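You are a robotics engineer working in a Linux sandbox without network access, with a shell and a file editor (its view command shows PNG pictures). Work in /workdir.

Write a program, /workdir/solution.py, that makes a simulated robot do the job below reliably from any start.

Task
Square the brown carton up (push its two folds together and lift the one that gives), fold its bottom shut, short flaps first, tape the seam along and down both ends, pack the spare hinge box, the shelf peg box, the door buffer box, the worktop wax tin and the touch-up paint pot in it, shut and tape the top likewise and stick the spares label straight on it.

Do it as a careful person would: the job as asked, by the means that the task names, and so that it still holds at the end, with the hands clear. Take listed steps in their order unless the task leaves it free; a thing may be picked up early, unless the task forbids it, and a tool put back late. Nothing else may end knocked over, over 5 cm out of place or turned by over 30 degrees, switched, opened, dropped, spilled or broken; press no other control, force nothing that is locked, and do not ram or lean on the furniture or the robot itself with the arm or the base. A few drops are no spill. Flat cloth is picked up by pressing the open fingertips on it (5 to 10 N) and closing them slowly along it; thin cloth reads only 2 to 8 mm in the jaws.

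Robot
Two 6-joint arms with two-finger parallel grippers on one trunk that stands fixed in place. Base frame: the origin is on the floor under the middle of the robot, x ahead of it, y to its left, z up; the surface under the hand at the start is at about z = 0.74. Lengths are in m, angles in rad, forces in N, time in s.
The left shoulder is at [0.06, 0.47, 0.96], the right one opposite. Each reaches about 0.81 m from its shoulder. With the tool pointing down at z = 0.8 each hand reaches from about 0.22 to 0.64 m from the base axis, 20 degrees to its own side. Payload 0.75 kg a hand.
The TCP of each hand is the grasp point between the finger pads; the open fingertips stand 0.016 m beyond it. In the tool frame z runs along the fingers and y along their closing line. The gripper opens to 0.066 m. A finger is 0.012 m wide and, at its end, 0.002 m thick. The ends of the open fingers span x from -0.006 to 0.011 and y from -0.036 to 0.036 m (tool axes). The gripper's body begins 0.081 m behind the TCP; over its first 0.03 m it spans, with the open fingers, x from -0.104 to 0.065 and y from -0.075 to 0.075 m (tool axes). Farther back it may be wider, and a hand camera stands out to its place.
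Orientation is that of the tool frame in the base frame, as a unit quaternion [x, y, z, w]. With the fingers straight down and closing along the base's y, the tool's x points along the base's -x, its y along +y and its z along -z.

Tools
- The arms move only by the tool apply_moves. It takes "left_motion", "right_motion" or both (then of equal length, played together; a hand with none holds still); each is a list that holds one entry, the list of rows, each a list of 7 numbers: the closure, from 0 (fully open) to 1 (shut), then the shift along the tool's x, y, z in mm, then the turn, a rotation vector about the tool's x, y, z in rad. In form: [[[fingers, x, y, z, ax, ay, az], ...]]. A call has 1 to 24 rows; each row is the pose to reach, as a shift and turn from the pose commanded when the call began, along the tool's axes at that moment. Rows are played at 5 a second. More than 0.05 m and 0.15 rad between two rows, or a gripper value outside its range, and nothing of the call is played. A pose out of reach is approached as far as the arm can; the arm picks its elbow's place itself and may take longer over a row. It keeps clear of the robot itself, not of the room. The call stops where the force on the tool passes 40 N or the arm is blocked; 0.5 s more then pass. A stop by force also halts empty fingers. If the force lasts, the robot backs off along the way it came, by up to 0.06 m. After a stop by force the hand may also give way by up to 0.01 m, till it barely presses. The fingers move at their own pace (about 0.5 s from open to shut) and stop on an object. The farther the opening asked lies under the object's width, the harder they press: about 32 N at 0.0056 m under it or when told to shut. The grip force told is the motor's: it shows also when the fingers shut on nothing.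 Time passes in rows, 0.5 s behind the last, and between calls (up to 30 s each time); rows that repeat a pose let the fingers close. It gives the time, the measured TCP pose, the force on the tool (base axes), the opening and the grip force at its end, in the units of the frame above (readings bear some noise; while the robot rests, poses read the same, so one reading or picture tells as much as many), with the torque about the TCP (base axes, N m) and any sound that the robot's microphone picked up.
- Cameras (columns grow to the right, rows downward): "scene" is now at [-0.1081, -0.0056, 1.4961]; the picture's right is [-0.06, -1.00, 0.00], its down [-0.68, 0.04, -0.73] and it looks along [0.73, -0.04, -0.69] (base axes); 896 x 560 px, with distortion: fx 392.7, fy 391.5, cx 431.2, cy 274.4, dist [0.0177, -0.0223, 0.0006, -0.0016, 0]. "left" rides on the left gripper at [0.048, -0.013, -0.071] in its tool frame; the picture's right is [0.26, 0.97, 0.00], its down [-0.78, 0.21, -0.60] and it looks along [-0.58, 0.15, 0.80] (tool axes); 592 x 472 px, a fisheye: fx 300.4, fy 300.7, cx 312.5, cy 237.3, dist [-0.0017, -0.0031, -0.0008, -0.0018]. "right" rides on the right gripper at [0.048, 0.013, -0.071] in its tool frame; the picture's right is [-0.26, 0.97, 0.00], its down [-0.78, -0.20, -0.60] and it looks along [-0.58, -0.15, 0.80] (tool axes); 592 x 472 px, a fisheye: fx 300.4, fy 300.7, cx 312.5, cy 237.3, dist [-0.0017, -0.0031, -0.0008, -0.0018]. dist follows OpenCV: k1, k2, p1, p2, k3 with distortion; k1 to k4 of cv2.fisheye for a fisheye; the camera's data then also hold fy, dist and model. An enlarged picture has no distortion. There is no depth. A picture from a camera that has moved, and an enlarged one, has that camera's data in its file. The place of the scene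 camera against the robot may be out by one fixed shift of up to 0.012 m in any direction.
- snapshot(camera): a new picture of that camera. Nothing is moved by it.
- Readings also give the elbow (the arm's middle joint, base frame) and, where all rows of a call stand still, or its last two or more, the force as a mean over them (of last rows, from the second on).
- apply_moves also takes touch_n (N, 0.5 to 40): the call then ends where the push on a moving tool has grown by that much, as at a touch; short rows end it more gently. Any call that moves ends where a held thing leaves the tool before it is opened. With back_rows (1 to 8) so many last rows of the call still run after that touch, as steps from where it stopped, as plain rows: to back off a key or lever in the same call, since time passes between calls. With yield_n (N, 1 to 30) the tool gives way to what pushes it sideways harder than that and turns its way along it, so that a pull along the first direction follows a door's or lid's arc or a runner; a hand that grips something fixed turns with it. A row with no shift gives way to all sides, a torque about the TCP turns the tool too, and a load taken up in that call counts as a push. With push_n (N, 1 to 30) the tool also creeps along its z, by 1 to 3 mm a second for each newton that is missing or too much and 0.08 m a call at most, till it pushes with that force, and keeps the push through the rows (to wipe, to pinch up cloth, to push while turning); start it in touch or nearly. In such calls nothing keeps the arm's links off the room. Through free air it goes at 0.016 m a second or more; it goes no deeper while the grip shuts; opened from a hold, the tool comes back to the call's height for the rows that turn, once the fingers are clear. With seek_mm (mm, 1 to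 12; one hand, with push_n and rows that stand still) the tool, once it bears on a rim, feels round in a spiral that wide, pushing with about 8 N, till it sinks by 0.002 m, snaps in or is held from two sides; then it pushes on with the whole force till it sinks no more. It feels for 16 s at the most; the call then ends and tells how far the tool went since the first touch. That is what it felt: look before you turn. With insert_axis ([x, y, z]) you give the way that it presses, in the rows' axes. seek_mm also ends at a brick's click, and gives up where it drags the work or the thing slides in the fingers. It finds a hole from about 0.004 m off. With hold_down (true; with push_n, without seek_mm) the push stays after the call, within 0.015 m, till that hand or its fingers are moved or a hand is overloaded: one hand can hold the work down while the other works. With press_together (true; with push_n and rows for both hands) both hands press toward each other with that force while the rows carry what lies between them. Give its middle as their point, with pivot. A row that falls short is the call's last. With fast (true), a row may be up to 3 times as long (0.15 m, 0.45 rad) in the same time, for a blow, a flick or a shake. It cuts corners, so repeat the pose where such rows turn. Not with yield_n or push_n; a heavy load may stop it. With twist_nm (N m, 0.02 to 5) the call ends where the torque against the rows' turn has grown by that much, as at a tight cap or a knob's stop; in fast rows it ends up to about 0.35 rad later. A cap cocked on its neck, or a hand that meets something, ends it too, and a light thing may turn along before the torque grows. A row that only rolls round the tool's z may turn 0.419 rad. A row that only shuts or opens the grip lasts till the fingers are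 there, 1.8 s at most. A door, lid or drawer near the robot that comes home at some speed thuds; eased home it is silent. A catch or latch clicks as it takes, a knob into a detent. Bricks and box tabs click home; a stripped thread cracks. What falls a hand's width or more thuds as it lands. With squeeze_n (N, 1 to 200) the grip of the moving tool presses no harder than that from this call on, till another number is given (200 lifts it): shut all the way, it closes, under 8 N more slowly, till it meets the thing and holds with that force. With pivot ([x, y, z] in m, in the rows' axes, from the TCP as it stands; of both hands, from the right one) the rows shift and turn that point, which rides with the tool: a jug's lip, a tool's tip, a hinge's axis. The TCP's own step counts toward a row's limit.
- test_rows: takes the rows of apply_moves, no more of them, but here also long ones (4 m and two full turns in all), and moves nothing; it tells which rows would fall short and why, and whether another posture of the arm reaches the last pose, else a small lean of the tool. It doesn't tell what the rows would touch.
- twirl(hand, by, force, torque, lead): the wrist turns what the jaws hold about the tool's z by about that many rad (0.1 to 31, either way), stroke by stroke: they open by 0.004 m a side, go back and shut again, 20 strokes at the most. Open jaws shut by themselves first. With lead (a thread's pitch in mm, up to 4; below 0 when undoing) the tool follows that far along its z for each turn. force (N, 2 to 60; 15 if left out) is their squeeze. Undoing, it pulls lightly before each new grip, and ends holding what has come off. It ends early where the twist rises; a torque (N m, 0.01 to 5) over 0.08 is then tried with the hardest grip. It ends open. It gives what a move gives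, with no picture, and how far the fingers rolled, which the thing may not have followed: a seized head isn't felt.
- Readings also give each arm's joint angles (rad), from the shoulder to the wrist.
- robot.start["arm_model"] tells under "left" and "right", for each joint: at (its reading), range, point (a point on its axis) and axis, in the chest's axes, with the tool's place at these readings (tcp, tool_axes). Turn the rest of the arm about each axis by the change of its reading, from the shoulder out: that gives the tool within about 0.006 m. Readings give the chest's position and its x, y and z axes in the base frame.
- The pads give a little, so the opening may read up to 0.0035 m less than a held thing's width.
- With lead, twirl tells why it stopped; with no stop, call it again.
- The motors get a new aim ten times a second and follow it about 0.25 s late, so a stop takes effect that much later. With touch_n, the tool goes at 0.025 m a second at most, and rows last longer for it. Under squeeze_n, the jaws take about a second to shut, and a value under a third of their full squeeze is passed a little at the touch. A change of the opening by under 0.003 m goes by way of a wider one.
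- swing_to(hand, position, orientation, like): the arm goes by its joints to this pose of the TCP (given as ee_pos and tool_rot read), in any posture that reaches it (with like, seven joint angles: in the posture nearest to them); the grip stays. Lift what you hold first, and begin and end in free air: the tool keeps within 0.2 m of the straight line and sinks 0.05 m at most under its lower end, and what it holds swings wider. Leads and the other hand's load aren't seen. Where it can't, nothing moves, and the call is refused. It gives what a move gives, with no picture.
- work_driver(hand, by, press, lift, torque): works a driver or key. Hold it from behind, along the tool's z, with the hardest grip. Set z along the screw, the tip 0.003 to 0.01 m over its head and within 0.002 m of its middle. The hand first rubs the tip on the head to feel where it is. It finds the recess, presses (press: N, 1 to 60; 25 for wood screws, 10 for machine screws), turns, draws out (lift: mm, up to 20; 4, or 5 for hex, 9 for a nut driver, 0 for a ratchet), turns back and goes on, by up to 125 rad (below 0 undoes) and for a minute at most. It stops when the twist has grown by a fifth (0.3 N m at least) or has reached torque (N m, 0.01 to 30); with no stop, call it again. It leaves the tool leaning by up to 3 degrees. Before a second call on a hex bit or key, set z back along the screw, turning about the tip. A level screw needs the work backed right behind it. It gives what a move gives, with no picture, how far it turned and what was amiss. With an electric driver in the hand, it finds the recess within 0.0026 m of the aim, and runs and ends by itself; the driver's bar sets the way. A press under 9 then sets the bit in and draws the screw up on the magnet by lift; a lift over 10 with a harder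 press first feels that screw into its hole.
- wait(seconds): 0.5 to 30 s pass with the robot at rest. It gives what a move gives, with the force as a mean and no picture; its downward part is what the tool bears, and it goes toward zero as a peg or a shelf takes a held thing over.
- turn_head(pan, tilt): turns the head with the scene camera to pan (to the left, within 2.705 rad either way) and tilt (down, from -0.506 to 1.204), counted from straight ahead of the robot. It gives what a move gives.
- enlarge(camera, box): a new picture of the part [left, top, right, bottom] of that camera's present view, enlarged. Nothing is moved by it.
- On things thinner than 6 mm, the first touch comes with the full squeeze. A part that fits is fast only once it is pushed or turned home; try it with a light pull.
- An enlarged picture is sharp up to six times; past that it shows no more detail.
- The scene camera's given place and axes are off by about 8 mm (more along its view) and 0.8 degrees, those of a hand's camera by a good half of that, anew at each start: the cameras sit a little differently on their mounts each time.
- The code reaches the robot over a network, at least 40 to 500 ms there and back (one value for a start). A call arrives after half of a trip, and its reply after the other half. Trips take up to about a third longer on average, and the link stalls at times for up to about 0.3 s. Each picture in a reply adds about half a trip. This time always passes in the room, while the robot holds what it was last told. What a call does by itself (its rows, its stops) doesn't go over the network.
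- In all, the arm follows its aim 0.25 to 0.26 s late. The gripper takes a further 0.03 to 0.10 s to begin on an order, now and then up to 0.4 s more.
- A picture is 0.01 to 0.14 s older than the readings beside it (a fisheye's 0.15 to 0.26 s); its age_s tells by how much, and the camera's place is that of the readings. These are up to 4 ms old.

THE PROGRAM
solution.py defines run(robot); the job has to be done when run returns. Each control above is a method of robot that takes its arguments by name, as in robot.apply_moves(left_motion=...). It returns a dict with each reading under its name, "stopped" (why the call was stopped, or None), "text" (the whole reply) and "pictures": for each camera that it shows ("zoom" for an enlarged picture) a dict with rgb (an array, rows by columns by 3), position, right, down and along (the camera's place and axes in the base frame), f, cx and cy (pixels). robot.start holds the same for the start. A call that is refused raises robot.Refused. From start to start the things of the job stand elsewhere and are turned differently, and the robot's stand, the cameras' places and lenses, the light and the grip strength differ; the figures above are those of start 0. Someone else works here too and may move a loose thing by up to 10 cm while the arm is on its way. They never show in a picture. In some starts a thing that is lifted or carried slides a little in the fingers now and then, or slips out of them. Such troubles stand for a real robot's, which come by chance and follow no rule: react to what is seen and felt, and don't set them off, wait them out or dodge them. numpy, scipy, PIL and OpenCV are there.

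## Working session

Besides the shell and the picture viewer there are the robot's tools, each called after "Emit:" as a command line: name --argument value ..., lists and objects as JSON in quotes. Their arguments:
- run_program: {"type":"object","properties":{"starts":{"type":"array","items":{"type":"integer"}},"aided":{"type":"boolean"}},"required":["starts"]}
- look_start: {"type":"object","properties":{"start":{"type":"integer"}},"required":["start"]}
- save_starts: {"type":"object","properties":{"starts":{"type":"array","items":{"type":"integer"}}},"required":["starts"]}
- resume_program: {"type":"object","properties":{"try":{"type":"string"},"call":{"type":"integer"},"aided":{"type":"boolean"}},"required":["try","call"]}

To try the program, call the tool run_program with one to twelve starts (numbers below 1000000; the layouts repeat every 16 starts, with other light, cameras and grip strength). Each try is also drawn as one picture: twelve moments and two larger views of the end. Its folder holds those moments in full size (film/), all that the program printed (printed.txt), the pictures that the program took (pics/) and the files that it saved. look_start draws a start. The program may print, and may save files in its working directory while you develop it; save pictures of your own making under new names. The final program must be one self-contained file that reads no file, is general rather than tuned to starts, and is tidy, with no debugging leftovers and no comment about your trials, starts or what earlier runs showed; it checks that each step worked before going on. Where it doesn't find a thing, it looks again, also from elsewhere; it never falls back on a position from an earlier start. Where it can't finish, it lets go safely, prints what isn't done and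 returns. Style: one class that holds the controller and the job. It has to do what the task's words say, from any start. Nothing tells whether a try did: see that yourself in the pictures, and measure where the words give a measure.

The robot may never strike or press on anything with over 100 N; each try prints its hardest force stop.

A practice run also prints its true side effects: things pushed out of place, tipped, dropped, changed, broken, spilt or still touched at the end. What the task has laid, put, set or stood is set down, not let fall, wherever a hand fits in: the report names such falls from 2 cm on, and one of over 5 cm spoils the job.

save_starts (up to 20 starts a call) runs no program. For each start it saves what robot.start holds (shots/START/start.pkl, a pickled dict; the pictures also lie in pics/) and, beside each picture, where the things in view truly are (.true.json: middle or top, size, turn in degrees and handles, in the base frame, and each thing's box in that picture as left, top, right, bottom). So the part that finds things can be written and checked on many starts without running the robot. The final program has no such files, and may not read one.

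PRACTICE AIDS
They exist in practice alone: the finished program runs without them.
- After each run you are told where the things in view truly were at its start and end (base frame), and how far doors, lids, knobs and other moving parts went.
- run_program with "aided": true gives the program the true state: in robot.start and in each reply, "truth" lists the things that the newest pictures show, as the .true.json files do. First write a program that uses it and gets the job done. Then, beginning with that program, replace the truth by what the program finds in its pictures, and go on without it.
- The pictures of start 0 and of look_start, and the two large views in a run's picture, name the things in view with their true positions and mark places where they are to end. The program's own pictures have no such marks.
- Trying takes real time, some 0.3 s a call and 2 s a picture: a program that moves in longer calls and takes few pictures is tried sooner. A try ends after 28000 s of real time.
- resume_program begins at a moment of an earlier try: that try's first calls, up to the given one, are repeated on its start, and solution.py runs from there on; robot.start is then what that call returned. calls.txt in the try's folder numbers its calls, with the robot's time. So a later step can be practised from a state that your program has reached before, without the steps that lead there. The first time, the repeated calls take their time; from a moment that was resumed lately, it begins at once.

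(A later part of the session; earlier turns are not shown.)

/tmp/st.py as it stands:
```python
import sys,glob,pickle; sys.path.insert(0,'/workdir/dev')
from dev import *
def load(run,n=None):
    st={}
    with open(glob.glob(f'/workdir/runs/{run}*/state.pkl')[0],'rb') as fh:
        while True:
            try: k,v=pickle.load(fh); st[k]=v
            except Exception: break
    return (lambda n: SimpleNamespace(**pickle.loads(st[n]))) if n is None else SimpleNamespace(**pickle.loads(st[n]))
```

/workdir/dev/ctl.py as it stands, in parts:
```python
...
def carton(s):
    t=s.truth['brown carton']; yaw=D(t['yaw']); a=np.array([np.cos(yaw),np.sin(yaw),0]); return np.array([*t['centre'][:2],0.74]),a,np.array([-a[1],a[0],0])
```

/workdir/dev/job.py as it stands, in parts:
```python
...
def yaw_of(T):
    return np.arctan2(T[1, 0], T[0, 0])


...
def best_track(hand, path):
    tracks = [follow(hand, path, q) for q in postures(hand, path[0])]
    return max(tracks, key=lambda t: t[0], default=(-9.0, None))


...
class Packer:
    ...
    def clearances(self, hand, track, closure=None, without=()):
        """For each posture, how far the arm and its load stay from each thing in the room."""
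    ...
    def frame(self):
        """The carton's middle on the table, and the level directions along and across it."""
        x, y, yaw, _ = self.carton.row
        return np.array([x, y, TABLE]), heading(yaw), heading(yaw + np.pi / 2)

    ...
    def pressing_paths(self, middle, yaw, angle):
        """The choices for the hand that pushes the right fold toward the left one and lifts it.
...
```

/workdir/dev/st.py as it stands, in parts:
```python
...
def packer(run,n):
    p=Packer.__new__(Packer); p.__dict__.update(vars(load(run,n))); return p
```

Emit:
run_program --starts '[5,6,7,8,9,10,11,12,14,15]' --aided true

```text
start 5: the program ran to its end; ended at 633 s after 344 calls; force stops 1, the hardest at 49 N; side effects: none; picture: runs/136_start5/film.png
truly, at the start (base frame, m): brown carton middle [0.373, -0.13, 0.742], turned -55.0 degrees; spare hinge box middle [0.32, 0.189, 0.757], turned -46.0 degrees; brown carton inside top [0.336, -0.156, 0.828], turned -55.0 degrees; shelf peg box middle [0.292, 0.366, 0.753], turned 25.0 degrees; door buffer box middle [0.496, 0.208, 0.755], turned 157.0 degrees; worktop wax tin middle [0.446, 0.093, 0.753], turned -40.0 degrees; touch-up paint pot middle [0.557, 0.065, 0.765], turned -4.0 degrees; spares label middle [0.598, 0.205, 0.815], turned -95.0 degrees; brown carton left wall middle [0.352, -0.101, 0.749], turned to 2.0 degrees (shut 90.0, open 0.0); brown carton front bottom flap middle [0.296, -0.184, 0.742], turned to 0.0 degrees (shut 90.0, open 0.0); brown carton left bottom flap middle [0.279, -0.153, 0.749], turned to 0.0 degrees (shut 90.0, open 0.0); brown carton back wall middle [0.471, -0.268, 0.752], turned to 178.0 degrees (shut 90.0, open 0.0); brown carton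 back bottom flap middle [0.395, -0.323, 0.752], turned to 0.0 degrees (shut 90.0, open 0.0); brown carton front top flap middle [0.449, -0.075, 0.742], turned to 0.0 degrees (shut 90.0, open 0.0); brown carton left top flap middle [0.426, -0.049, 0.749], turned to 0.0 degrees (shut 90.0, open 0.0); brown carton back top flap middle [0.548, -0.214, 0.752], turned to 0.0 degrees (shut 90.0, open 0.0)
truly, at the end (base frame, m): brown carton middle [0.463, -0.13, 0.742], turned -76.0 degrees; spare hinge box middle [0.32, 0.189, 0.757], turned -46.0 degrees; brown carton inside top [0.419, -0.141, 0.828], turned -76.0 degrees; shelf peg box middle [0.292, 0.366, 0.753], turned 25.0 degrees; door buffer box middle [0.496, 0.208, 0.755], turned 157.0 degrees; worktop wax tin middle [0.385, 0.29, 0.753], turned -42.0 degrees; touch-up paint pot middle [0.53, 0.13, 0.765], turned -6.0 degrees; spares label middle [0.598, 0.205, 0.815], turned -95.0 degrees
truly, parts that move: brown carton left wall turns from 90 (shut) to 0 (open) degrees: 2 at the start, 2 to 2 on the way, 2 at the end; brown carton front bottom flap turns from 90 (shut) to 0 (open) degrees: 0 at the start, 0 to 0.1 on the way, 0.1 at the end; brown carton left bottom flap turns from 90 (shut) to 0 (open) degrees: 0 at the start, 0 to 0 on the way, 0 at the end; brown carton back wall turns from 90 (shut) to 0 (open) degrees: 178 at the start, 178 to 178 on the way, 178 at the end; brown carton back bottom flap turns from 90 (shut) to 0 (open) degrees: 0 at the start, 0 to 0 on the way, 0 at the end; brown carton front top flap turns from 90 (shut) to 0 (open) degrees: 0 at the start, 0 to 0.1 on the way, 0.1 at the end; brown carton left top flap turns from 90 (shut) to 0 (open) degrees: 0 at the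 start, 0 to 0 on the way, 0 at the end; brown carton back top flap turns from 90 (shut) to 0 (open) degrees: 0 at the start, 0 to 0 on the way, 0 at the end
[177] Drawing back, because the touch-up paint pot has moved. clear_away:1155 shift_good:1113 pick:1075
[263] Drawing back, because the right hand has no room for its work. open_carton:1944 push_folds:1394 choose:124 choose:845
[334] Drawing back, because the right hand has no room for its work. open_carton:1944 push_folds:1394 choose:124 choose:845
[343] Stopped because the right hand has no room for its work. open_carton:1944 push_folds:1394 choose:124 choose:845
590s real

start 6: the program ran to its end; ended at 1989 s after 897 calls; force stops 0; side effects: none; picture: runs/136_start6/film.png
truly, at the start (base frame, m): spare hinge box middle [0.363, 0.226, 0.757], turned 123.0 degrees; brown carton inside top [0.397, -0.223, 0.828], turned -93.0 degrees; shelf peg box middle [0.307, 0.021, 0.753], turned -107.0 degrees; door buffer box middle [0.397, 0.044, 0.755], turned 78.0 degrees; worktop wax tin middle [0.448, -0.051, 0.753], turned 4.0 degrees; touch-up paint pot middle [0.54, -0.052, 0.765], turned 63.0 degrees; spares label middle [0.533, 0.126, 0.815], turned -86.0 degrees; brown carton left bottom flap middle [0.354, -0.186, 0.749], turned to 0.0 degrees (shut 90.0, open 0.0); brown carton front bottom flap middle [0.348, -0.22, 0.742], turned to 0.0 degrees (shut 90.0, open 0.0); brown carton left wall middle [0.444, -0.191, 0.749], turned to 2.0 degrees (shut 90.0, open 0.0); brown carton back bottom flap middle [0.338, -0.39, 0.752], turned to 0.0 degrees (shut 90.0, open 0.0); brown carton back wall middle [0.432, -0.395, 0.752], turned to 178.0 degrees (shut 90.0, open 0.0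); brown carton left top flap middle [0.534, -0.196, 0.749], turned to 0.0 degrees (shut 90.0, open 0.0); brown carton front top flap middle [0.535, -0.231, 0.742], turned to 0.0 degrees (shut 90.0, open 0.0); brown carton back top flap middle [0.526, -0.401, 0.752], turned to 0.0 degrees (shut 90.0, open 0.0); label feeder middle [0.559, 0.128, 0.777], turned -86.0 degrees
truly, at the end (base frame, m): brown carton middle [0.43, -0.033, 0.792], turned 1.0 degrees; spares label middle [0.425, -0.071, 0.845], turned -88.0 degrees
truly, parts that move: brown carton left bottom flap turns from 90 (shut) to 0 (open) degrees: 0 at the start, 0 to 151.9 on the way, 89.7 at the end; brown carton front bottom flap turns from 90 (shut) to 0 (open) degrees: 0 at the start, -3.2 to 90.4 on the way, 90 at the end; brown carton left wall turns from 90 (shut) to 0 (open) degrees: 2 at the start, 2 to 115.5 on the way, 88.7 at the end; brown carton back bottom flap turns from 90 (shut) to 0 (open) degrees: 0 at the start, -1.4 to 90.4 on the way, 90 at the end; brown carton back wall turns from 90 (shut) to 0 (open) degrees: 178 at the start, 45 to 178 on the way, 91.3 at the end; brown carton left top flap turns from 90 (shut) to 0 (open) degrees: 0 at the start, 0 to 160.9 on the way, 91.2 at the end; brown carton front top flap turns from 90 (shut) to 0 (open) degrees: 0 at the start, -86.8 to 90.4 on the way, 90.3 at the end; brown carton back top flap turns from 90 (shut) to 0 (open) degrees: 0 at the start, -93.2 to 90.4 on the way, 90 at the end
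[450] tape | rr| rr| r| snap
[835] tape | rrr| r| r| snap
[894] The carton is packed, taped and labelled.
1629s real

start 7: the program ran to its end; ended at 996 s after 402 calls; force stops 0; side effects: none; picture: runs/136_start7/film.png
truly, at the start (base frame, m): brown carton middle [0.349, -0.255, 0.742], turned -64.0 degrees; spare hinge box middle [0.328, 0.19, 0.757], turned 78.0 degrees; brown carton inside top [0.309, -0.275, 0.828], turned -64.0 degrees; shelf peg box middle [0.403, -0.034, 0.753], turned 71.0 degrees; door buffer box middle [0.358, 0.081, 0.755], turned -150.0 degrees; worktop wax tin middle [0.312, -0.047, 0.753], turned -117.0 degrees; touch-up paint pot middle [0.493, -0.078, 0.765], turned 164.0 degrees; spares label middle [0.476, 0.109, 0.815], turned -88.0 degrees; label feeder middle [0.502, 0.11, 0.777], turned -88.0 degrees; brown carton left top flap middle [0.414, -0.184, 0.749], turned to 0.0 degrees (shut 90.0, open 0.0); brown carton left wall middle [0.333, -0.224, 0.749], turned to 2.0 degrees (shut 90.0, open 0.0); brown carton front top flap middle [0.433, -0.214, 0.742], turned to 0.0 degrees (shut 90.0, open 0.0); brown carton back wall middle [0.424, -0.408, 0.752], turned to 178.0 degrees (shut 90.0, open 0.0); brown carton back bottom flap middle [0.34, -0.449, 0.752], turned to 0.0 degrees (shut 90.0, open 0.0); brown carton back top flap middle [0.508, -0.366, 0.752], turned to 0.0 degrees (shut 90.0, open 0.0); brown carton left bottom flap middle [0.252, -0.264, 0.749], turned to 0.0 degrees (shut 90.0, open 0.0)
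truly, at the end (base frame, m): brown carton middle [0.417, -0.199, 0.742], turned -74.0 degrees; spare hinge box middle [0.328, 0.19, 0.757], turned 78.0 degrees; brown carton inside top [0.374, -0.212, 0.828], turned -74.0 degrees; shelf peg box middle [0.602, 0.254, 0.753], turned 46.0 degrees; door buffer box middle [0.439, 0.272, 0.755], turned 179.0 degrees; worktop wax tin middle [0.279, 0.333, 0.753], turned -115.0 degrees; touch-up paint pot middle [0.543, 0.353, 0.765], turned 142.0 degrees; spares label middle [0.476, 0.109, 0.815], turned -88.0 degrees; blue tape gun middle [0.368, -0.641, 0.769], turned -4.0 degrees
truly, parts that move: brown carton left top flap turns from 90 (shut) to 0 (open) degrees: 0 at the start, 0 to 0.1 on the way, 0.1 at the end; brown carton left wall turns from 90 (shut) to 0 (open) degrees: 2 at the start, 2 to 2 on the way, 2 at the end; brown carton front top flap turns from 90 (shut) to 0 (open) degrees: 0 at the start, 0 to 0.1 on the way, 0 at the end; brown carton back wall turns from 90 (shut) to 0 (open) degrees: 178 at the start, 178 to 178 on the way, 178 at the end; brown carton back bottom flap turns from 90 (shut) to 0 (open) degrees: 0 at the start, 0 to 0 on the way, 0 at the end; brown carton back top flap turns from 90 (shut) to 0 (open) degrees: 0 at the start, -2.5 to 0 on the way, -1.1 at the end; brown carton left bottom flap turns from 90 (shut) to 0 (open) degrees: 0 at the start, 0 to 0.1 on the way, 0.1 at the end; brown carton front bottom flap turns from 90 (shut) to 0 (open) degrees: 0 at the start, 0 to 0.2 on the way, 0.2 at the end
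[244] Drawing back, because the carton has not opened far enough. open_carton:1944 push_folds:1418
[302] Drawing back, because the carton has not opened far enough. open_carton:1944 push_folds:1418
[349] Drawing back, because the carton has not opened far enough. open_carton:1944 push_folds:1418
[397] Drawing back, because the carton has not opened far enough. open_carton:1944 push_folds:1418
[401] Stopped because the carton has not opened far enough. open_carton:1944 push_folds:1418
915s real

start 8: the program ran to its end; ended at 1544 s after 696 calls; force stops 0; side effects: none; picture: runs/136_start8/film.png
truly, at the start (base frame, m): brown carton middle [0.452, -0.188, 0.742], turned -70.0 degrees; spare hinge box middle [0.595, 0.028, 0.757], turned 46.0 degrees; brown carton inside top [0.41, -0.203, 0.828], turned -70.0 degrees; shelf peg box middle [0.373, 0.063, 0.753], turned -64.0 degrees; door buffer box middle [0.381, 0.172, 0.755], turned 108.0 degrees; worktop wax tin middle [0.475, 0.045, 0.753], turned 43.0 degrees; touch-up paint pot middle [0.48, 0.178, 0.765], turned 129.0 degrees; spares label middle [0.603, 0.21, 0.815], turned -67.0 degrees; brown carton left bottom flap middle [0.355, -0.186, 0.749], turned to 0.0 degrees (shut 90.0, open 0.0); brown carton front bottom flap middle [0.364, -0.221, 0.742], turned to 0.0 degrees (shut 90.0, open 0.0); brown carton left wall middle [0.44, -0.155, 0.749], turned to 2.0 degrees (shut 90.0, open 0.0); brown carton left top flap middle [0.524, -0.124, 0.749], turned to 0.0 degrees (shut 90.0, open 0.0); brown carton front top flap middle [0.54, -0.155, 0.742], turned to 0.0 degrees (shut 90.0, open 0.0); brown carton back bottom flap middle [0.423, -0.38, 0.752], turned to 0.0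 degrees (shut 90.0, open 0.0)
truly, at the end (base frame, m): brown carton middle [0.409, -0.105, 0.792], turned 7.0 degrees; spare hinge box middle [0.428, -0.223, 0.761], turned 98.0 degrees; shelf peg box middle [0.419, -0.148, 0.757], turned 98.0 degrees; door buffer box middle [0.435, -0.229, 0.793], turned -82.0 degrees; worktop wax tin middle [0.43, -0.222, 0.821], turned 74.0 degrees; touch-up paint pot middle [0.421, -0.145, 0.795], turned 164.0 degrees; spares label middle [0.603, 0.21, 0.815], turned -67.0 degrees; blue tape gun middle [0.51, -0.57, 0.769], turned 2.0 degrees
truly, parts that move: brown carton left bottom flap turns from 90 (shut) to 0 (open) degrees: 0 at the start, 0 to 157 on the way, 89.9 at the end; brown carton front bottom flap turns from 90 (shut) to 0 (open) degrees: 0 at the start, -1.8 to 90.4 on the way, 90.2 at the end; brown carton left wall turns from 90 (shut) to 0 (open) degrees: 2 at the start, 2 to 119.1 on the way, 88.1 at the end; brown carton left top flap turns from 90 (shut) to 0 (open) degrees: 0 at the start, 0 to 0 on the way, 0 at the end; brown carton front top flap turns from 90 (shut) to 0 (open) degrees: 0 at the start, -91 to 4.4 on the way, -44.8 at the end; brown carton back bottom flap turns from 90 (shut) to 0 (open) degrees: 0 at the start, -1.4 to 90.4 on the way, 90 at the end; brown carton back wall turns from 90 (shut) to 0 (open) degrees: 178 at the start, 45 to 178 on the way, 91.9 at the end; brown carton back top flap turns from 90 (shut) to 0 (open) degrees: 0 at the start, -92.6 to 1.5 on the way, -46.5 at the end
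[457] tape | rrr| rr| r| snap
[684] Drawing back, because the right hand has no room for its work. shut_and_tape:1949 slide:1274 pinch:1263 choose:124 choose:845
[689] Drawing back, because the right hand has no room for its work. shut_and_tape:1949 slide:1274 pinch:1263 choose:124 choose:845
[693] Stopped because the right hand has no room for its work. shut_and_tape:1949 slide:1274 pinch:1263 choose:124 choose:845
1273s real

start 9: the program ran to its end; ended at 1142 s after 518 calls; force stops 1, the hardest at 40 N; side effects: none; picture: runs/136_start9/film.png
truly, at the start (base frame, m): brown carton middle [0.362, -0.182, 0.742], turned -83.0 degrees; spare hinge box middle [0.358, 0.151, 0.757], turned -171.0 degrees; brown carton inside top [0.318, -0.188, 0.828], turned -83.0 degrees; shelf peg box middle [0.379, 0.034, 0.753], turned -59.0 degrees; door buffer box middle [0.479, 0.141, 0.755], turned -150.0 degrees; worktop wax tin middle [0.483, 0.259, 0.753], turned 4.0 degrees; touch-up paint pot middle [0.503, 0.015, 0.765], turned 27.0 degrees; spares label middle [0.594, 0.17, 0.815], turned -83.0 degrees; brown carton left wall middle [0.358, -0.147, 0.749], turned to 2.0 degrees (shut 90.0, open 0.0); brown carton left bottom flap middle [0.269, -0.158, 0.749], turned to 0.0 degrees (shut 90.0, open 0.0); brown carton left top flap middle [0.447, -0.137, 0.749], turned to 0.0 degrees (shut 90.0, open 0.0); brown carton front bottom flap middle [0.269, -0.193, 0.742], turned to 0.0 degrees (shut 90.0, open 0.0); brown carton front top flap middle [0.455, -0.171, 0.742], turned to 0.0 degrees (shut 90.0, open 0.0); brown carton back wall middle [0.382, -0.351, 0.752], turned to 178.0 degrees (shut 90.0, open 0.0); brown carton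 back bottom flap middle [0.289, -0.362, 0.752], turned to 0.0 degrees (shut 90.0, open 0.0); brown carton back top flap middle [0.475, -0.34, 0.752], turned to 0.0 degrees (shut 90.0, open 0.0)
truly, at the end (base frame, m): brown carton middle [0.329, -0.067, 0.876], turned -135.0 degrees; spare hinge box middle [0.358, 0.151, 0.757], turned -171.0 degrees; shelf peg box middle [0.314, 0.271, 0.753], turned -180.0 degrees; door buffer box middle [0.479, 0.141, 0.755], turned -150.0 degrees; worktop wax tin middle [0.483, 0.259, 0.753], turned 4.0 degrees; touch-up paint pot middle [0.594, 0.335, 0.765], turned 4.0 degrees; spares label middle [0.594, 0.17, 0.815], turned -83.0 degrees; blue tape gun middle [0.509, -0.582, 0.769], turned 24.0 degrees
truly, parts that move: brown carton left wall turns from 90 (shut) to 0 (open) degrees: 2 at the start, 2 to 118.1 on the way, 87.7 at the end; brown carton left bottom flap turns from 90 (shut) to 0 (open) degrees: 0 at the start, 0 to 154.6 on the way, 89.5 at the end; brown carton left top flap turns from 90 (shut) to 0 (open) degrees: 0 at the start, 0 to 0.3 on the way, 0.1 at the end; brown carton front bottom flap turns from 90 (shut) to 0 (open) degrees: 0 at the start, -2.3 to 88.1 on the way, 52.1 at the end; brown carton front top flap turns from 90 (shut) to 0 (open) degrees: 0 at the start, -0.2 to 2.2 on the way, 1.2 at the end; brown carton back wall turns from 90 (shut) to 0 (open) degrees: 178 at the start, 45 to 178 on the way, 92.3 at the end; brown carton back bottom flap turns from 90 (shut) to 0 (open) degrees: 0 at the start, -1.5 to 90.4 on the way, 53.4 at the end; brown carton back top flap turns from 90 (shut) to 0 (open) degrees: 0 at the start, -2.3 to 0.6 on the way, -0.8 at the end
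[200] Drawing back, because a move fell short: stopped in row 5 (right hand): the force on the tool passed its limit at 40 N (the readin open_carton:1942 lay_ready:1385 together:1241
[406] Drawing back, because the long flaps have not stayed down. shut_and_tape:1952 shut_long_flaps:1628
[435] Drawing back, because the long flaps have not stayed down. shut_and_tape:1952 shut_long_flaps:1628
[480] Drawing back, because the long flaps have not stayed down. shut_and_tape:1952 shut_long_flaps:1628
[510] Drawing back, because the long flaps have not stayed down. shut_and_tape:1952 shut_long_flaps:1628
[517] Stopped because the long flaps have not stayed down. shut_and_tape:1952 shut_long_flaps:1628
1048s real

start 10: the program ran to its end; ended at 1062 s after 506 calls; force stops 0; side effects: none; picture: runs/136_start10/film.png
truly, at the start (base frame, m): spare hinge box middle [0.348, 0.111, 0.757], turned 39.0 degrees; brown carton inside top [0.395, -0.115, 0.828], turned -98.0 degrees; shelf peg box middle [0.356, 0.311, 0.753], turned -33.0 degrees; door buffer box middle [0.589, 0.234, 0.755], turned 118.0 degrees; worktop wax tin middle [0.456, 0.176, 0.753], turned -71.0 degrees; touch-up paint pot middle [0.449, 0.076, 0.765], turned 113.0 degrees; spares label middle [0.654, 0.1, 0.815], turned -112.0 degrees; brown carton left bottom flap middle [0.355, -0.074, 0.749], turned to 0.0 degrees (shut 90.0, open 0.0); brown carton front bottom flap middle [0.346, -0.108, 0.742], turned to 0.0 degrees (shut 90.0, open 0.0); brown carton left wall middle [0.444, -0.086, 0.749], turned to 2.0 degrees (shut 90.0, open 0.0); brown carton back bottom flap middle [0.322, -0.276, 0.752], turned to 0.0 degrees (shut 90.0, open 0.0); brown carton left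 top flap middle [0.533, -0.099, 0.749], turned to 0.0 degrees (shut 90.0, open 0.0); brown carton back wall middle [0.415, -0.289, 0.752], turned to 178.0 degrees (shut 90.0, open 0.0); brown carton front top flap middle [0.532, -0.134, 0.742], turned to 0.0 degrees (shut 90.0, open 0.0); brown carton back top flap middle [0.508, -0.302, 0.752], turned to 0.0 degrees (shut 90.0, open 0.0)
truly, at the end (base frame, m): brown carton middle [0.346, -0.076, 0.876], turned -134.0 degrees; spare hinge box middle [0.312, 0.191, 0.757], turned 1.0 degrees; brown carton inside top [0.408, -0.136, 0.921], turned -134.0 degrees; shelf peg box middle [0.356, 0.311, 0.753], turned -33.0 degrees; door buffer box middle [0.589, 0.234, 0.755], turned 118.0 degrees; worktop wax tin middle [0.456, 0.183, 0.753], turned -71.0 degrees; touch-up paint pot middle [0.477, 0.294, 0.765], turned 110.0 degrees; spares label middle [0.654, 0.1, 0.815], turned -112.0 degrees; blue tape gun middle [0.473, -0.524, 0.769], turned 20.0 degrees
truly, parts that move: brown carton left bottom flap turns from 90 (shut) to 0 (open) degrees: 0 at the start, -0.2 to 146 on the way, 90 at the end; brown carton front bottom flap turns from 90 (shut) to 0 (open) degrees: 0 at the start, -3.2 to 90.3 on the way, 90.3 at the end; brown carton left wall turns from 90 (shut) to 0 (open) degrees: 2 at the start, 2 to 120.8 on the way, 87.8 at the end; brown carton back bottom flap turns from 90 (shut) to 0 (open) degrees: 0 at the start, -6.2 to 90.4 on the way, 90.3 at the end; brown carton left top flap turns from 90 (shut) to 0 (open) degrees: 0 at the start, 0 to 0 on the way, 0 at the end; brown carton back wall turns from 90 (shut) to 0 (open) degrees: 178 at the start, 45 to 178 on the way, 92.2 at the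 end; brown carton front top flap turns from 90 (shut) to 0 (open) degrees: 0 at the start, -4.2 to 2.1 on the way, 0.4 at the end; brown carton back top flap turns from 90 (shut) to 0 (open) degrees: 0 at the start, -2.4 to 1.6 on the way, 1.6 at the end
[354] Once more, because a move fell short: stopped in row 8 (right hand): the held thing left the tool; the commanded pose is now the m take_gun:1685 by:716
[403] Drawing back, because the tape does not lie along the whole seam. shut_and_tape:1953 tape_seam:1745
[441] Drawing back, because the long flaps have not stayed down. shut_and_tape:1952 shut_long_flaps:1628
[469] Drawing back, because the long flaps have not stayed down. shut_and_tape:1952 shut_long_flaps:1628
[497] Drawing back, because the long flaps have not stayed down. shut_and_tape:1952 shut_long_flaps:1628
[504] Stopped because the long flaps have not stayed down. shut_and_tape:1952 shut_long_flaps:1628
992s real

start 11: the program ran to its end; ended at 1124 s after 522 calls; force stops 1, the hardest at 51 N; side effects: none; picture: runs/136_start11/film.png
truly, at the start (base frame, m): brown carton middle [0.517, -0.154, 0.742], turned -102.0 degrees; spare hinge box middle [0.353, 0.171, 0.757], turned 89.0 degrees; brown carton inside top [0.473, -0.144, 0.828], turned -102.0 degrees; shelf peg box middle [0.392, 0.051, 0.753], turned 78.0 degrees; door buffer box middle [0.472, 0.195, 0.755], turned 90.0 degrees; worktop wax tin middle [0.519, 0.06, 0.753], turned 173.0 degrees; touch-up paint pot middle [0.556, 0.128, 0.765], turned 4.0 degrees; spares label middle [0.637, 0.224, 0.815], turned -82.0 degrees; brown carton left bottom flap middle [0.436, -0.1, 0.749], turned to 0.0 degrees (shut 90.0, open 0.0); brown carton front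 bottom flap middle [0.425, -0.134, 0.742], turned to 0.0 degrees (shut 90.0, open 0.0); brown carton back bottom flap middle [0.39, -0.3, 0.752], turned to 0.0 degrees (shut 90.0, open 0.0); brown carton left wall middle [0.524, -0.119, 0.749], turned to 2.0 degrees (shut 90.0, open 0.0); brown carton right bottom flap middle [0.386, -0.335, 0.745], turned to -0.0 degrees (shut 90.0, open 0.0); brown carton back wall middle [0.482, -0.32, 0.752], turned to 178.0 degrees (shut 90.0, open 0.0); brown carton left top flap middle [0.612, -0.138, 0.749], turned to 0.0 degrees (shut 90.0, open 0.0); brown carton front top flap middle [0.609, -0.173, 0.742], turned to 0.0 degrees (shut 90.0, open 0.0)
truly, at the end (base frame, m): brown carton middle [0.456, -0.158, 0.742], turned -76.0 degrees; spare hinge box middle [0.353, 0.171, 0.757], turned 89.0 degrees; brown carton inside top [0.413, -0.169, 0.828], turned -76.0 degrees; shelf peg box middle [0.498, 0.332, 0.753], turned 0.0 degrees; door buffer box middle [0.472, 0.195, 0.755], turned 90.0 degrees; worktop wax tin middle [0.378, 0.301, 0.753], turned -140.0 degrees; touch-up paint pot middle [0.556, 0.128, 0.765], turned 4.0 degrees; spares label middle [0.637, 0.224, 0.815], turned -82.0 degrees
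truly, parts that move: brown carton left bottom flap turns from 90 (shut) to 0 (open) degrees: 0 at the start, 0 to 0 on the way, 0 at the end; brown carton front bottom flap turns from 90 (shut) to 0 (open) degrees: 0 at the start, 0 to 0.1 on the way, 0.1 at the end; brown carton back bottom flap turns from 90 (shut) to 0 (open) degrees: 0 at the start, 0 to 0 on the way, 0 at the end; brown carton left wall turns from 90 (shut) to 0 (open) degrees: 2 at the start, 2 to 2 on the way, 2 at the end; brown carton right bottom flap turns from 90 (shut) to 0 (open) degrees: -0 at the start, -0 to -0 on the way, 0 at the end; brown carton back wall turns from 90 (shut) to 0 (open) degrees: 178 at the start, 178 to 178 on the way, 178 at the end; brown carton left top flap turns from 90 (shut) to 0 (open) degrees: 0 at the start, 0 to 0 on the way, 0 at the end; brown carton front top flap turns from 90 (shut) to 0 (open) degrees: 0 at the start, 0 to 0.1 on the way, 0 at the end
[264] Drawing back, because the carton has not opened far enough. open_carton:1944 push_folds:1418
[350] Drawing back, because the carton has not opened far enough. open_carton:1944 push_folds:1418
[427] Drawing back, because the carton has not opened far enough. open_carton:1944 push_folds:1418
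[517] Drawing back, because the carton has not opened far enough. open_carton:1944 push_folds:1418
[521] Stopped because the carton has not opened far enough. open_carton:1944 push_folds:1418
972s real

start 12: the program ran to its end; ended at 1738 s after 865 calls; force stops 1, the hardest at 44 N; side effects: none; picture: runs/136_start12/film.png
truly, at the start (base frame, m): brown carton middle [0.355, -0.215, 0.742], turned -90.0 degrees; spare hinge box middle [0.526, -0.024, 0.757], turned 3.0 degrees; brown carton inside top [0.31, -0.215, 0.828], turned -90.0 degrees; shelf peg box middle [0.294, 0.18, 0.753], turned 22.0 degrees; door buffer box middle [0.355, -0.057, 0.755], turned -151.0 degrees; worktop wax tin middle [0.404, 0.143, 0.753], turned -2.0 degrees; touch-up paint pot middle [0.441, -0.049, 0.765], turned -13.0 degrees; spares label middle [0.48, 0.08, 0.815], turned -90.0 degrees; label feeder middle [0.506, 0.08, 0.777], turned -90.0 degrees; brown carton back top flap middle [0.449, -0.385, 0.752], turned to 0.0 degrees (shut 90.0, open 0.0); brown carton back wall middle [0.355, -0.385, 0.752], turned to 178.0 degrees (shut 90.0, open 0.0); brown carton front top flap middle [0.449, -0.215, 0.742], turned to 0.0 degrees (shut 90.0, open 0.0); brown carton back bottom flap middle [0.261, -0.385, 0.752], turned to 0.0 degrees (shut 90.0, open 0.0); brown carton left top flap middle [0.445, -0.18, 0.749], turned to 0.0 degrees (shut 90.0, open 0.0); brown carton left wall middle [0.355, -0.18, 0.749], turned to 2.0 degrees (shut 90.0, open 0.0); brown carton left bottom flap middle [0.265, -0.18, 0.749], turned to 0.0 degrees (shut 90.0, open 0.0)
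truly, at the end (base frame, m): brown carton middle [0.345, -0.081, 0.792], turned 47.0 degrees; spare hinge box middle [0.434, -0.163, 0.76], turned -43.0 degrees; shelf peg box middle [0.377, -0.109, 0.756], turned -43.0 degrees; door buffer box middle [0.44, -0.162, 0.792], turned 137.0 degrees; worktop wax tin middle [0.435, -0.158, 0.821], turned -74.0 degrees; touch-up paint pot middle [0.373, -0.104, 0.794], turned 117.0 degrees; spares label middle [0.474, 0.065, 0.815], turned -79.0 degrees; blue tape gun middle [0.373, -0.657, 0.769], turned 10.0 degrees
truly, parts that move: brown carton back top flap turns from 90 (shut) to 0 (open) degrees: 0 at the start, -92.3 to 90.3 on the way, 52.4 at the end; brown carton back wall turns from 90 (shut) to 0 (open) degrees: 178 at the start, 45 to 178 on the way, 90.1 at the end; brown carton front top flap turns from 90 (shut) to 0 (open) degrees: 0 at the start, -92 to 87.6 on the way, 45.3 at the end; brown carton back bottom flap turns from 90 (shut) to 0 (open) degrees: 0 at the start, -1.9 to 90.6 on the way, 90 at the end; brown carton left top flap turns from 90 (shut) to 0 (open) degrees: 0 at the start, 0 to 150.8 on the way, 87.4 at the end; brown carton left wall turns from 90 (shut) to 0 (open) degrees: 2 at the start, 2 to 120.8 on the way, 89.9 at the end; brown carton left bottom flap turns from 90 (shut) to 0 (open) degrees: 0 at the start, -1 to 155.7 on the way, 89.7 at the end; brown carton front bottom flap turns from 90 (shut) to 0 (open) degrees: 0 at the start, -2.3 to 90.6 on the way, 90 at the end
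[153] Drawing back, because the right hand has no room for its work. clear_away:1152 shift_good:1113 pick:1071 way_to:1066 choose:124
[165] Drawing back, because the right hand has no room for its work. clear_away:1152 shift_good:1113 pick:1071 way_to:1066 choose:124
[198] Drawing back, because the right hand has no room for its work. clear_away:1152 shift_good:1113 pick:1071 way_to:1066 choose:124
[210] Drawing back, because the right hand has no room for its work. clear_away:1152 shift_good:1113 pick:1071 way_to:1066 choose:124
[273] Drawing back, because a move fell short: stopped in row 5 (right hand): the force on the tool passed its limit at 44 N (the readin open_carton:1942 lay_ready:1385 together:1241
[507] tape | rr| rr| r| snap
[699] Drawing back, because a move fell short: stopped in row 3 (left hand): the held thing left the tool; the commanded pose is now the pack:1778 hand_over:1812 shift_good:1121 set_down:1096
[748] Drawing back, because the right hand has no room for its work. shut_and_tape:1950 shut_short_flaps:1583 crease:1536 choose:124 choose:845
[851] Once more, because the right hand has no room for its work. take_gun:1670 choose:124 choose:845
[853] Once more, because the right hand has no room for its work. take_gun:1670 choose:124 choose:845
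[855] Drawing back, because the right hand has no room for its work. shut_and_tape:1953 tape_seam:1728 take_gun:1670 choose:124 choose:845
[864] Stopped because the right hand has no room for its work. shut_and_tape:1953 tape_seam:1728 take_gun:1670 choose:124 choose:845
1542s real

start 14: the program ran to its end; ended at 1868 s after 864 calls; force stops 0; side effects: none; picture: runs/136_start14/film.png
truly, at the start (base frame, m): brown carton middle [0.432, -0.1, 0.742], turned -57.0 degrees; spare hinge box middle [0.45, 0.188, 0.757], turned 93.0 degrees; brown carton inside top [0.395, -0.124, 0.828], turned -57.0 degrees; shelf peg box middle [0.345, 0.161, 0.753], turned 93.0 degrees; door buffer box middle [0.292, 0.306, 0.755], turned 66.0 degrees; worktop wax tin middle [0.545, 0.106, 0.753], turned 165.0 degrees; touch-up paint pot middle [0.456, 0.302, 0.765], turned -155.0 degrees; spares label middle [0.572, 0.231, 0.815], turned -72.0 degrees; brown carton left bottom flap middle [0.338, -0.12, 0.749], turned to 0.0 degrees (shut 90.0, open 0.0); brown carton front bottom flap middle [0.354, -0.151, 0.742], turned to 0.0 degrees (shut 90.0, open 0.0); brown carton left wall middle [0.413, -0.071, 0.749], turned to 2.0 degrees (shut 90.0, open 0.0); brown carton left top flap middle [0.488, -0.021, 0.749], turned to 0.0 degrees (shut 90.0, open 0.0); brown carton front top flap middle [0.511, -0.048, 0.742], turned to 0.0 degrees (shut 90.0, open 0.0); brown carton back bottom flap middle [0.447, -0.293, 0.752], turned to 0.0 degrees (shut 90.0, open 0.0); brown carton back wall middle [0.526, -0.242, 0.752], turned to 178.0 degrees (shut 90.0, open 0.0); brown carton back top flap middle [0.604, -0.191, 0.752], turned to 0.0 degrees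 (shut 90.0, open 0.0)
truly, at the end (base frame, m): brown carton middle [0.342, -0.084, 0.792], turned 43.0 degrees; spare hinge box middle [0.429, -0.174, 0.76], turned -48.0 degrees; shelf peg box middle [0.37, -0.105, 0.756], turned 133.0 degrees; door buffer box middle [0.432, -0.166, 0.792], turned -48.0 degrees; worktop wax tin middle [0.427, -0.163, 0.821], turned -108.0 degrees; touch-up paint pot middle [0.374, -0.106, 0.794], turned -54.0 degrees; spares label middle [0.572, 0.231, 0.815], turned -72.0 degrees; blue tape gun middle [0.467, -0.542, 0.789], turned -68.0 degrees
truly, parts that move: brown carton left bottom flap turns from 90 (shut) to 0 (open) degrees: 0 at the start, 0 to 160.5 on the way, 89.8 at the end; brown carton front bottom flap turns from 90 (shut) to 0 (open) degrees: 0 at the start, -2.3 to 90.3 on the way, 90 at the end; brown carton left wall turns from 90 (shut) to 0 (open) degrees: 2 at the start, 2 to 115.7 on the way, 88 at the end; brown carton left top flap turns from 90 (shut) to 0 (open) degrees: 0 at the start, 0 to 151.7 on the way, 90 at the end; brown carton front top flap turns from 90 (shut) to 0 (open) degrees: 0 at the start, -88.4 to 90.3 on the way, 90.3 at the end; brown carton back bottom flap turns from 90 (shut) to 0 (open) degrees: 0 at the start, -1.5 to 90.4 on the way, 90 at the end; brown carton back wall turns from 90 (shut) to 0 (open) degrees: 178 at the start, 45 to 178 on the way, 92 at the end; brown carton back top flap turns from 90 (shut) to 0 (open) degrees: 0 at the start, -92.9 to 90.3 on the way, 90.2 at the end
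[403] Drawing back, because the long flaps have not stayed down. shut_and_tape:1952 shut_long_flaps:1628
[495] tape | rrr| r| r| snap
[840] Drawing back, because the right wrist keeps turning the other way. shut_and_tape:1953 tape_seam:1740 return_gun:1712 set_down:1093 travel:801
[858] Stopped because a move fell short: stopped in row 2 (right hand): the held thing left the tool; the commanded pose is now the meas withdraw:1904 park:876 travel:799 pass_through:820
1617s real

start 15: the program ran to its end; ended at 1129 s after 597 calls; force stops 2, the hardest at 43 N; side effects: none; picture: runs/136_start15/film.png
truly, at the start (base frame, m): brown carton middle [0.329, -0.233, 0.742], turned -85.0 degrees; spare hinge box middle [0.331, 0.068, 0.757], turned -141.0 degrees; brown carton inside top [0.285, -0.237, 0.828], turned -85.0 degrees; shelf peg box middle [0.306, 0.226, 0.753], turned -75.0 degrees; door buffer box middle [0.277, -0.035, 0.755], turned 86.0 degrees; worktop wax tin middle [0.37, -0.035, 0.753], turned 125.0 degrees; touch-up paint pot middle [0.583, -0.061, 0.765], turned 171.0 degrees; spares label middle [0.541, 0.105, 0.815], turned -82.0 degrees; brown carton back wall middle [0.345, -0.402, 0.752], turned to 178.0 degrees (shut 90.0, open 0.0); brown carton back top flap middle [0.438, -0.394, 0.752], turned to 0.0 degrees (shut 90.0, open 0.0); brown carton back bottom flap middle [0.251, -0.411, 0.752], turned to 0.0 degrees (shut 90.0, open 0.0); brown carton front top flap middle [0.423, -0.225, 0.742], turned to 0.0 degrees (shut 90.0, open 0.0); brown carton left wall middle [0.326, -0.198, 0.749], turned to 2.0 degrees (shut 90.0, open 0.0); brown carton left top flap middle [0.416, -0.19, 0.749], turned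 to 0.0 degrees (shut 90.0, open 0.0); brown carton front bottom flap middle [0.236, -0.241, 0.742], turned to 0.0 degrees (shut 90.0, open 0.0); brown carton left bottom flap middle [0.237, -0.206, 0.749], turned to 0.0 degrees (shut 90.0, open 0.0)
truly, at the end (base frame, m): brown carton middle [0.333, -0.058, 0.876], turned -134.0 degrees; spare hinge box middle [0.418, 0.229, 0.757], turned 179.0 degrees; shelf peg box middle [0.306, 0.226, 0.753], turned -75.0 degrees; door buffer box middle [0.557, 0.272, 0.755], turned 89.0 degrees; worktop wax tin middle [0.278, 0.353, 0.753], turned 123.0 degrees; touch-up paint pot middle [0.398, 0.352, 0.765], turned -110.0 degrees; spares label middle [0.541, 0.105, 0.815], turned -82.0 degrees; blue tape gun middle [0.45, -0.638, 0.769], turned 30.0 degrees
truly, parts that move: brown carton back wall turns from 90 (shut) to 0 (open) degrees: 178 at the start, 45 to 178 on the way, 92.3 at the end; brown carton back top flap turns from 90 (shut) to 0 (open) degrees: 0 at the start, -2.7 to 1.1 on the way, 0.5 at the end; brown carton back bottom flap turns from 90 (shut) to 0 (open) degrees: 0 at the start, -1.4 to 90.3 on the way, 53.4 at the end; brown carton front top flap turns from 90 (shut) to 0 (open) degrees: 0 at the start, -0.3 to 2.2 on the way, 1 at the end; brown carton left wall turns from 90 (shut) to 0 (open) degrees: 2 at the start, 2 to 115.7 on the way, 87.7 at the end; brown carton left top flap turns from 90 (shut) to 0 (open) degrees: 0 at the start, 0 to 0 on the way, 0 at the end; brown carton front bottom flap turns from 90 (shut) to 0 (open) degrees: 0 at the start, -1.4 to 89.7 on the way, 54.3 at the end; brown carton left bottom flap turns from 90 (shut) to 0 (open) degrees: 0 at the start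, -0.2 to 149.6 on the way, 89.3 at the end
[203] Drawing back, because the touch-up paint pot has moved. clear_away:1152 shift_good:1113 pick:1075
[267] Drawing back, because a move fell short: stopped in row 3 (right hand): the force on the tool passed its limit at 43 N (the readin open_carton:1942 lay_ready:1385 together:1241
[290] Drawing back, because a move fell short: stopped in row 6 (right hand): the force on the tool passed its limit at 40 N (the readin open_carton:1942 lay_ready:1385 together:1241
[486] Drawing back, because the long flaps have not stayed down. shut_and_tape:1952 shut_long_flaps:1628
[514] Drawing back, because the long flaps have not stayed down. shut_and_tape:1952 shut_long_flaps:1628
[557] Drawing back, because the long flaps have not stayed down. shut_and_tape:1952 shut_long_flaps:1628
[588] Drawing back, because the long flaps have not stayed down. shut_and_tape:1952 shut_long_flaps:1628
[596] Stopped because the long flaps have not stayed down. shut_and_tape:1952 shut_long_flaps:1628
1019s real
```

```bash
cd /workdir; for k in 5 7 11; do echo "--- $k"; grep -v "^\[.*touch\|survey\|^spare\|trim" runs/136_start$k/log.txt | sed -n '/clear_table/,$p' | cut -c1-110 | head -14; grep "touch" runs/136_start$k/log.txt | tail -n +13 | head -4; done; cat dev/mo.py
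```

```text
--- 5
== clear_table  [191] 322s
[214] C 0.359 -0.129 -55 6 f0.41 e-14,1,0 wNone t0
[218] C 0.359 -0.129 -55 6 f0.38 e-14,1,0 w2.0 t0
[224] C 0.456 -0.130 -74 2 f0.40 e-5,1,0 wNone t0
[229] C 0.454 -0.128 -75 2 f0.34 e-7,3,-1 w2.0 t0
[236] C 0.454 -0.126 -75 3 f0.37 e-7,5,-1 wNone t0
[241] C 0.455 -0.129 -74 3 f0.35 e-6,2,-0 w2.0 t0
[248] C 0.454 -0.125 -74 3 f0.37 e-8,5,-0 wNone t0
[253] C 0.455 -0.127 -75 3 f0.34 e-7,3,-1 w2.0 t0
[260] C 0.456 -0.125 -74 3 f0.38 e-7,5,1 wNone t0
== lay_ready  [260] 448s
[263] Drawing back, because the right hand has no room for its work. open_carton:1944 push_folds:1394 choose:1
[279] C 0.457 -0.130 -74 3 f0.40 e-6,0,1 wNone t0
[285] C 0.456 -0.127 -76 3 f0.34 e-7,3,-1 w2.0 t0
[196] touch right [ 0.38 -0.52] z -0.0 lag 4.1 F [-2.  0. 12.]
[201] touch right [ 0.28 -0.34] z 0.3 lag 4.3 F [-9. -7. 34.]
spare hinge  [-4.7  0.7] 0.7; shelf peg bo [-5.5  0.4] 0.0; door buffer  [-4.5  1.4] 1.5; touch-up pai [-4.5  2.1] 9.4; label feeder [-4.7  1.6] 0.1; tape gun [-4.3  2.9] -0.2; worktop wax  [-5.8  1.1] 63.6; edge 0.214 0.55 leaflet [ 0.77 -0.13] 5 [0.1  0.22 0.13]
spare hinge  [-4.7  0.7] 0.7; shelf peg bo [-5.5  0.4] -0.0; door buffer  [-4.7  1.3] 1.4; touch-up pai [-4.5  2.1] 9.4; label feeder [-4.8  1.7] 0.2; tape gun [-4.2  2.8] -0.2; worktop wax  [-5.8  1.1] 63.6; edge 0.214 0.55 leaflet [ 0.77 -0.13] 5 [0.1  0.22 0.13]
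--- 7
== clear_table  [190] 361s
[201] C 0.342 -0.253 -64 6 f0.41 e-7,2,-0 wNone t0
[203] C 0.342 -0.253 -64 6 f0.40 e-7,2,-0 w2.0 t0
[208] C 0.418 -0.188 -76 6 f0.42 e-6,3,0 wNone t0
[214] C 0.418 -0.188 -76 6 f0.38 e-6,3,-0 w2.0 t0
[221] C 0.417 -0.186 -77 6 f0.43 e-6,3,0 wNone t0
== lay_ready  [221] 462s
[227] C 0.418 -0.186 -77 6 f0.40 e-5,3,0 w2.0 t0
[242] C 0.418 -0.186 -77 42 f0.09 e1,13,-2 wNone t0
[244] C 0.411 -0.196 -74 6 f0.41 e-6,3,1 wNone t0
[244] Drawing back, because the carton has not opened far enough. open_carton:1944 push_folds:1418
[255] C 0.411 -0.197 -75 7 f0.41 e-6,2,0 wNone t0
[261] C 0.411 -0.197 -75 7 f0.38 e-6,2,0 w2.0 t0
[268] C 0.416 -0.189 -75 7 f0.43 e-7,2,-0 wNone t0
spare hinge  [ 0.4 -0.1] -0.4; label feeder [0.8 0.6] 0.0; tape gun [ 3.3 -0.9] -0.3; door buffer  [ 0. -0.] 0.8; shelf peg bo [0.7 0.6] -0.4; worktop wax  [-0.2 -0.2] -64.4; touch-up pai [-0.3  1.3] 50.7; edge 0.222 0.395 leaflet [ 0.72 -0.38] 12 [0.1  0.22 0.13]
[381] touch left [ 0.34 -0.05] z 2.4 lag 6.3 F [-2.  5.  6.]
--- 11
== clear_table  [183] 324s
[201] C 0.518 -0.152 -102 2 f0.43 e1,2,0 wNone t0
[208] C 0.518 -0.152 -102 2 f0.40 e1,2,0 w2.0 t0
[216] C 0.487 -0.135 -90 1 f0.40 e2,1,0 wNone t0
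[221] C 0.487 -0.135 -90 1 f0.35 e2,1,0 w2.0 t0
[227] C 0.481 -0.133 -88 2 f0.40 e2,-0,-0 wNone t0
[232] C 0.481 -0.133 -88 2 f0.35 e2,-0,-0 w2.0 t0
[239] C 0.476 -0.132 -87 2 f0.40 e-1,0,-0 wNone t0
== lay_ready  [239] 421s
[244] C 0.479 -0.131 -87 3 f0.39 e2,1,0 w2.0 t0
[262] C 0.479 -0.131 -87 42 f0.04 e14,25,-8 wNone t0
[264] C 0.466 -0.156 -79 2 f0.39 e1,-0,-0 wNone t0
[264] Drawing back, because the carton has not opened far enough. open_carton:1944 push_folds:1418
[275] C 0.468 -0.155 -79 2 f0.39 e3,1,0 wNone t0
[248] touch right [ 0.46 -0.45] z 7.5 lag 11.7 F [-9.  1. 22.]
spare hinge  [1.7 0.5] -0.1; door buffer  [2.6 2. ] -1.2; touch-up pai [2.2 1.4] 9.2; label feeder [2.1 2.2] 0.2; tape gun [6.9 0. ] 0.1; worktop wax  [1.  1.8] -38.3; shelf peg bo [1.6 2.3] 0.6; edge 0.312 0.5 leaflet [ 0.92 -0.26] -8 [0.1  0.22 0.13]
[330] touch left [0.41 0.01] z -0.2 lag 3.7 F [-2.  2.  3.]
[332] touch right [ 0.48 -0.46] z 7.7 lag 12.0 F [-7.  2. 15.]
import cv2,glob,numpy as np,sys
# mo.py cols w  run:n run:n ... : montage of overlays (o<n>.jpg) or, with z<k>, of the k-th zoom picture
cols,w=int(sys.argv[1]),int(sys.argv[2]); h=w*5//8; out=[]
for a in sys.argv[3:]:
    r,ns=a.split(':'); d=glob.glob(f'/workdir/runs/{r.replace("s","_start")}')[0]
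    for n in ns.split(','):
        if n[0]=='z': f=sorted(glob.glob(d+'/pics/*zoom.png'),key=lambda f:int(f.split('/')[-1].split('_')[0]))[int(n[1:])]
        elif n[0]=='p': f=glob.glob(d+f'/pics/{int(n[1:]):03d}_*.png')[0]
        elif n[0]=='f': f=sorted(glob.glob(d+'/film/*'))[int(n[1:])]
        else: f=f'{d}/o{int(n):04d}.jpg'
        i=(255*(cv2.imread(f)/255.)**0.8).astype(np.uint8); k=min(w/i.shape[1],h/i.shape[0]); i=cv2.resize(i,None,fx=k,fy=k,interpolation=cv2.INTER_AREA)[:h,:w]
        b=np.zeros((h,w,3),np.uint8); b[:i.shape[0],:i.shape[1]]=i; cv2.putText(b,f'{r}:{n}',(4,16),0,0.5,(0,255,255),2); out.append(b)
out+=[0*out[0]]*(-len(out)%cols)
cv2.imwrite('/workdir/tmp/m.png',np.vstack([np.hstack(out[i:i+cols]) for i in range(0,len(out),cols)]))
```

```bash
cd /workdir; cat > /tmp/t.py <<'EOF'
import sys; sys.path.insert(0,'/workdir/dev')
from st import *
def why(p,hand,paths,closure,without):
    names=['table']+[n for n in p.things if n not in without]+['other']
    for pa in paths:
        room,tr=best_track(hand,pa)
        c=None if tr is None else p.clearances(hand,tr,closure,('table',*without)).min(axis=0)
        print('# room',round(room,2),None if tr is None else (len(tr),{n:round(float(v),3) for n,v in zip(names,c) if v<0.012}))
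if __name__=='__main__':
  for run,n in (('136_start5',260),('136_start11',239),('136_start7',221)):
    p=packer(run,n); print(run,p.carton.row[:2],np.degrees(p.carton.row[2:]),'gun',p.gun[:2,3],np.degrees(yaw_of(p.gun)),p.edge)
    why(p,'right',p.pressing_paths(p.frame()[0],p.carton.row[2],rad(2)),1,("carton",*HANDS))
EOF
cp /tmp/t.py dev/why.py; OMP_NUM_THREADS=1 python3 /tmp/t.py; python3 dev/mo.py 3 660 136s5:260 136s11:244,264 136s7:227 136s9:198 136s15:265; grep -n "C " runs/136_start9/log.txt | sed -n 1,12p | cut -c1-80; ls runs/136_start9/o0[12]* runs/136_start15/o02*
```

```text
136_start5 [ 0.4557 -0.1249] [-74.3464   2.6646] gun [ 0.5267 -0.5301] 22.80935097860826 0.21400000000000002
# room 0.43 (14, {'tape gun': -0.017})
# room 0.13 (14, {'tape gun': -0.017})
# room 0.49 (14, {'tape gun': -0.012})
# room 0.13 (14, {'tape gun': -0.012})
# room 0.52 (14, {'tape gun': -0.016})
# room 0.11 (14, {'tape gun': -0.016})
# room 0.56 (14, {'tape gun': -0.009})
# room 0.11 (14, {'tape gun': -0.009})
136_start11 [ 0.4763 -0.1316] [-87.0497   2.2579] gun [ 0.5366 -0.5371] 0.49715434499564554 0.312
# room 0.59 (14, {"gun's handle": 0.012})
# room 0.13 (14, {"gun's handle": 0.012})
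# room 0.64 (14, {})
# room 0.13 (14, {})
# room 0.66 (14, {"gun's handle": 0.012})
# room 0.09 (14, {"gun's handle": 0.012})
# room 0.7 (14, {})
# room 0.09 (14, {})
136_start7 [ 0.417 -0.186] [-76.6684   6.4011] gun [ 0.3713 -0.642 ] -4.347065178401103 0.224
# room 0.52 (14, {'tape gun': 0.002})
# room 0.14 (14, {'tape gun': 0.002})
# room 0.59 (14, {})
# room 0.14 (14, {})
# room 0.6 (14, {'tape gun': -0.001})
# room 0.13 (14, {'tape gun': -0.001})
# room 0.65 (14, {})
# room 0.13 (14, {})
1:[99] C 0.420 -0.200 -85 2 f-0.00 e58,-18,-2 wNone t0
2:[101] C 0.366 -0.185 -84 3 f0.40 e4,-3,-1 wNone t0
11:[147] C 0.364 -0.185 -84 2 f0.43 e2,-3,-1 wNone t0
22:[191] C 0.364 -0.185 -84 2 f0.43 e2,-3,-1 wNone t0
26:[198] C 0.364 -0.185 -84 2 f0.41 e2,-3,-1 w2.0 t0
28:[216] C 0.367 -0.178 -82 3 f0.43 e1,-3,-0 wNone t0
33:[224] C 0.367 -0.178 -82 3 f0.40 e1,-3,-0 w2.0 t0
34:[231] C 0.470 -0.130 -85 3 f0.01 e54,16,-25 wNone t0
35:[233] C 0.414 -0.145 -61 4 f0.38 e-2,1,-1 wNone t0
37:[239] C 0.414 -0.147 -62 4 f0.33 e-2,-1,-2 w2.0 t0
38:[245] C 0.459 -0.139 -77 3 f0.41 e1,-3,0 wNone t0
40:[251] C 0.459 -0.139 -77 3 f0.39 e1,-3,0 w2.0 t0
runs/136_start15/o0218.jpg
runs/136_start15/o0261.jpg
runs/136_start15/o0265.jpg
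runs/136_start15/o0283.jpg
runs/136_start15/o0288.jpg
runs/136_start9/o0101.jpg
runs/136_start9/o0147.jpg
runs/136_start9/o0191.jpg
runs/136_start9/o0198.jpg
runs/136_start9/o0216.jpg
runs/136_start9/o0224.jpg
runs/136_start9/o0231.jpg
runs/136_start9/o0233.jpg
runs/136_start9/o0239.jpg
runs/136_start9/o0245.jpg
runs/136_start9/o0251.jpg
runs/136_start9/o0257.jpg
runs/136_start9/o0262.jpg
runs/136_start9/o0269.jpg
runs/136_start9/o0274.jpg
runs/136_start9/o0292.jpg
runs/136_start9/o0295.jpg
runs/136_start9/o0298.jpg
```

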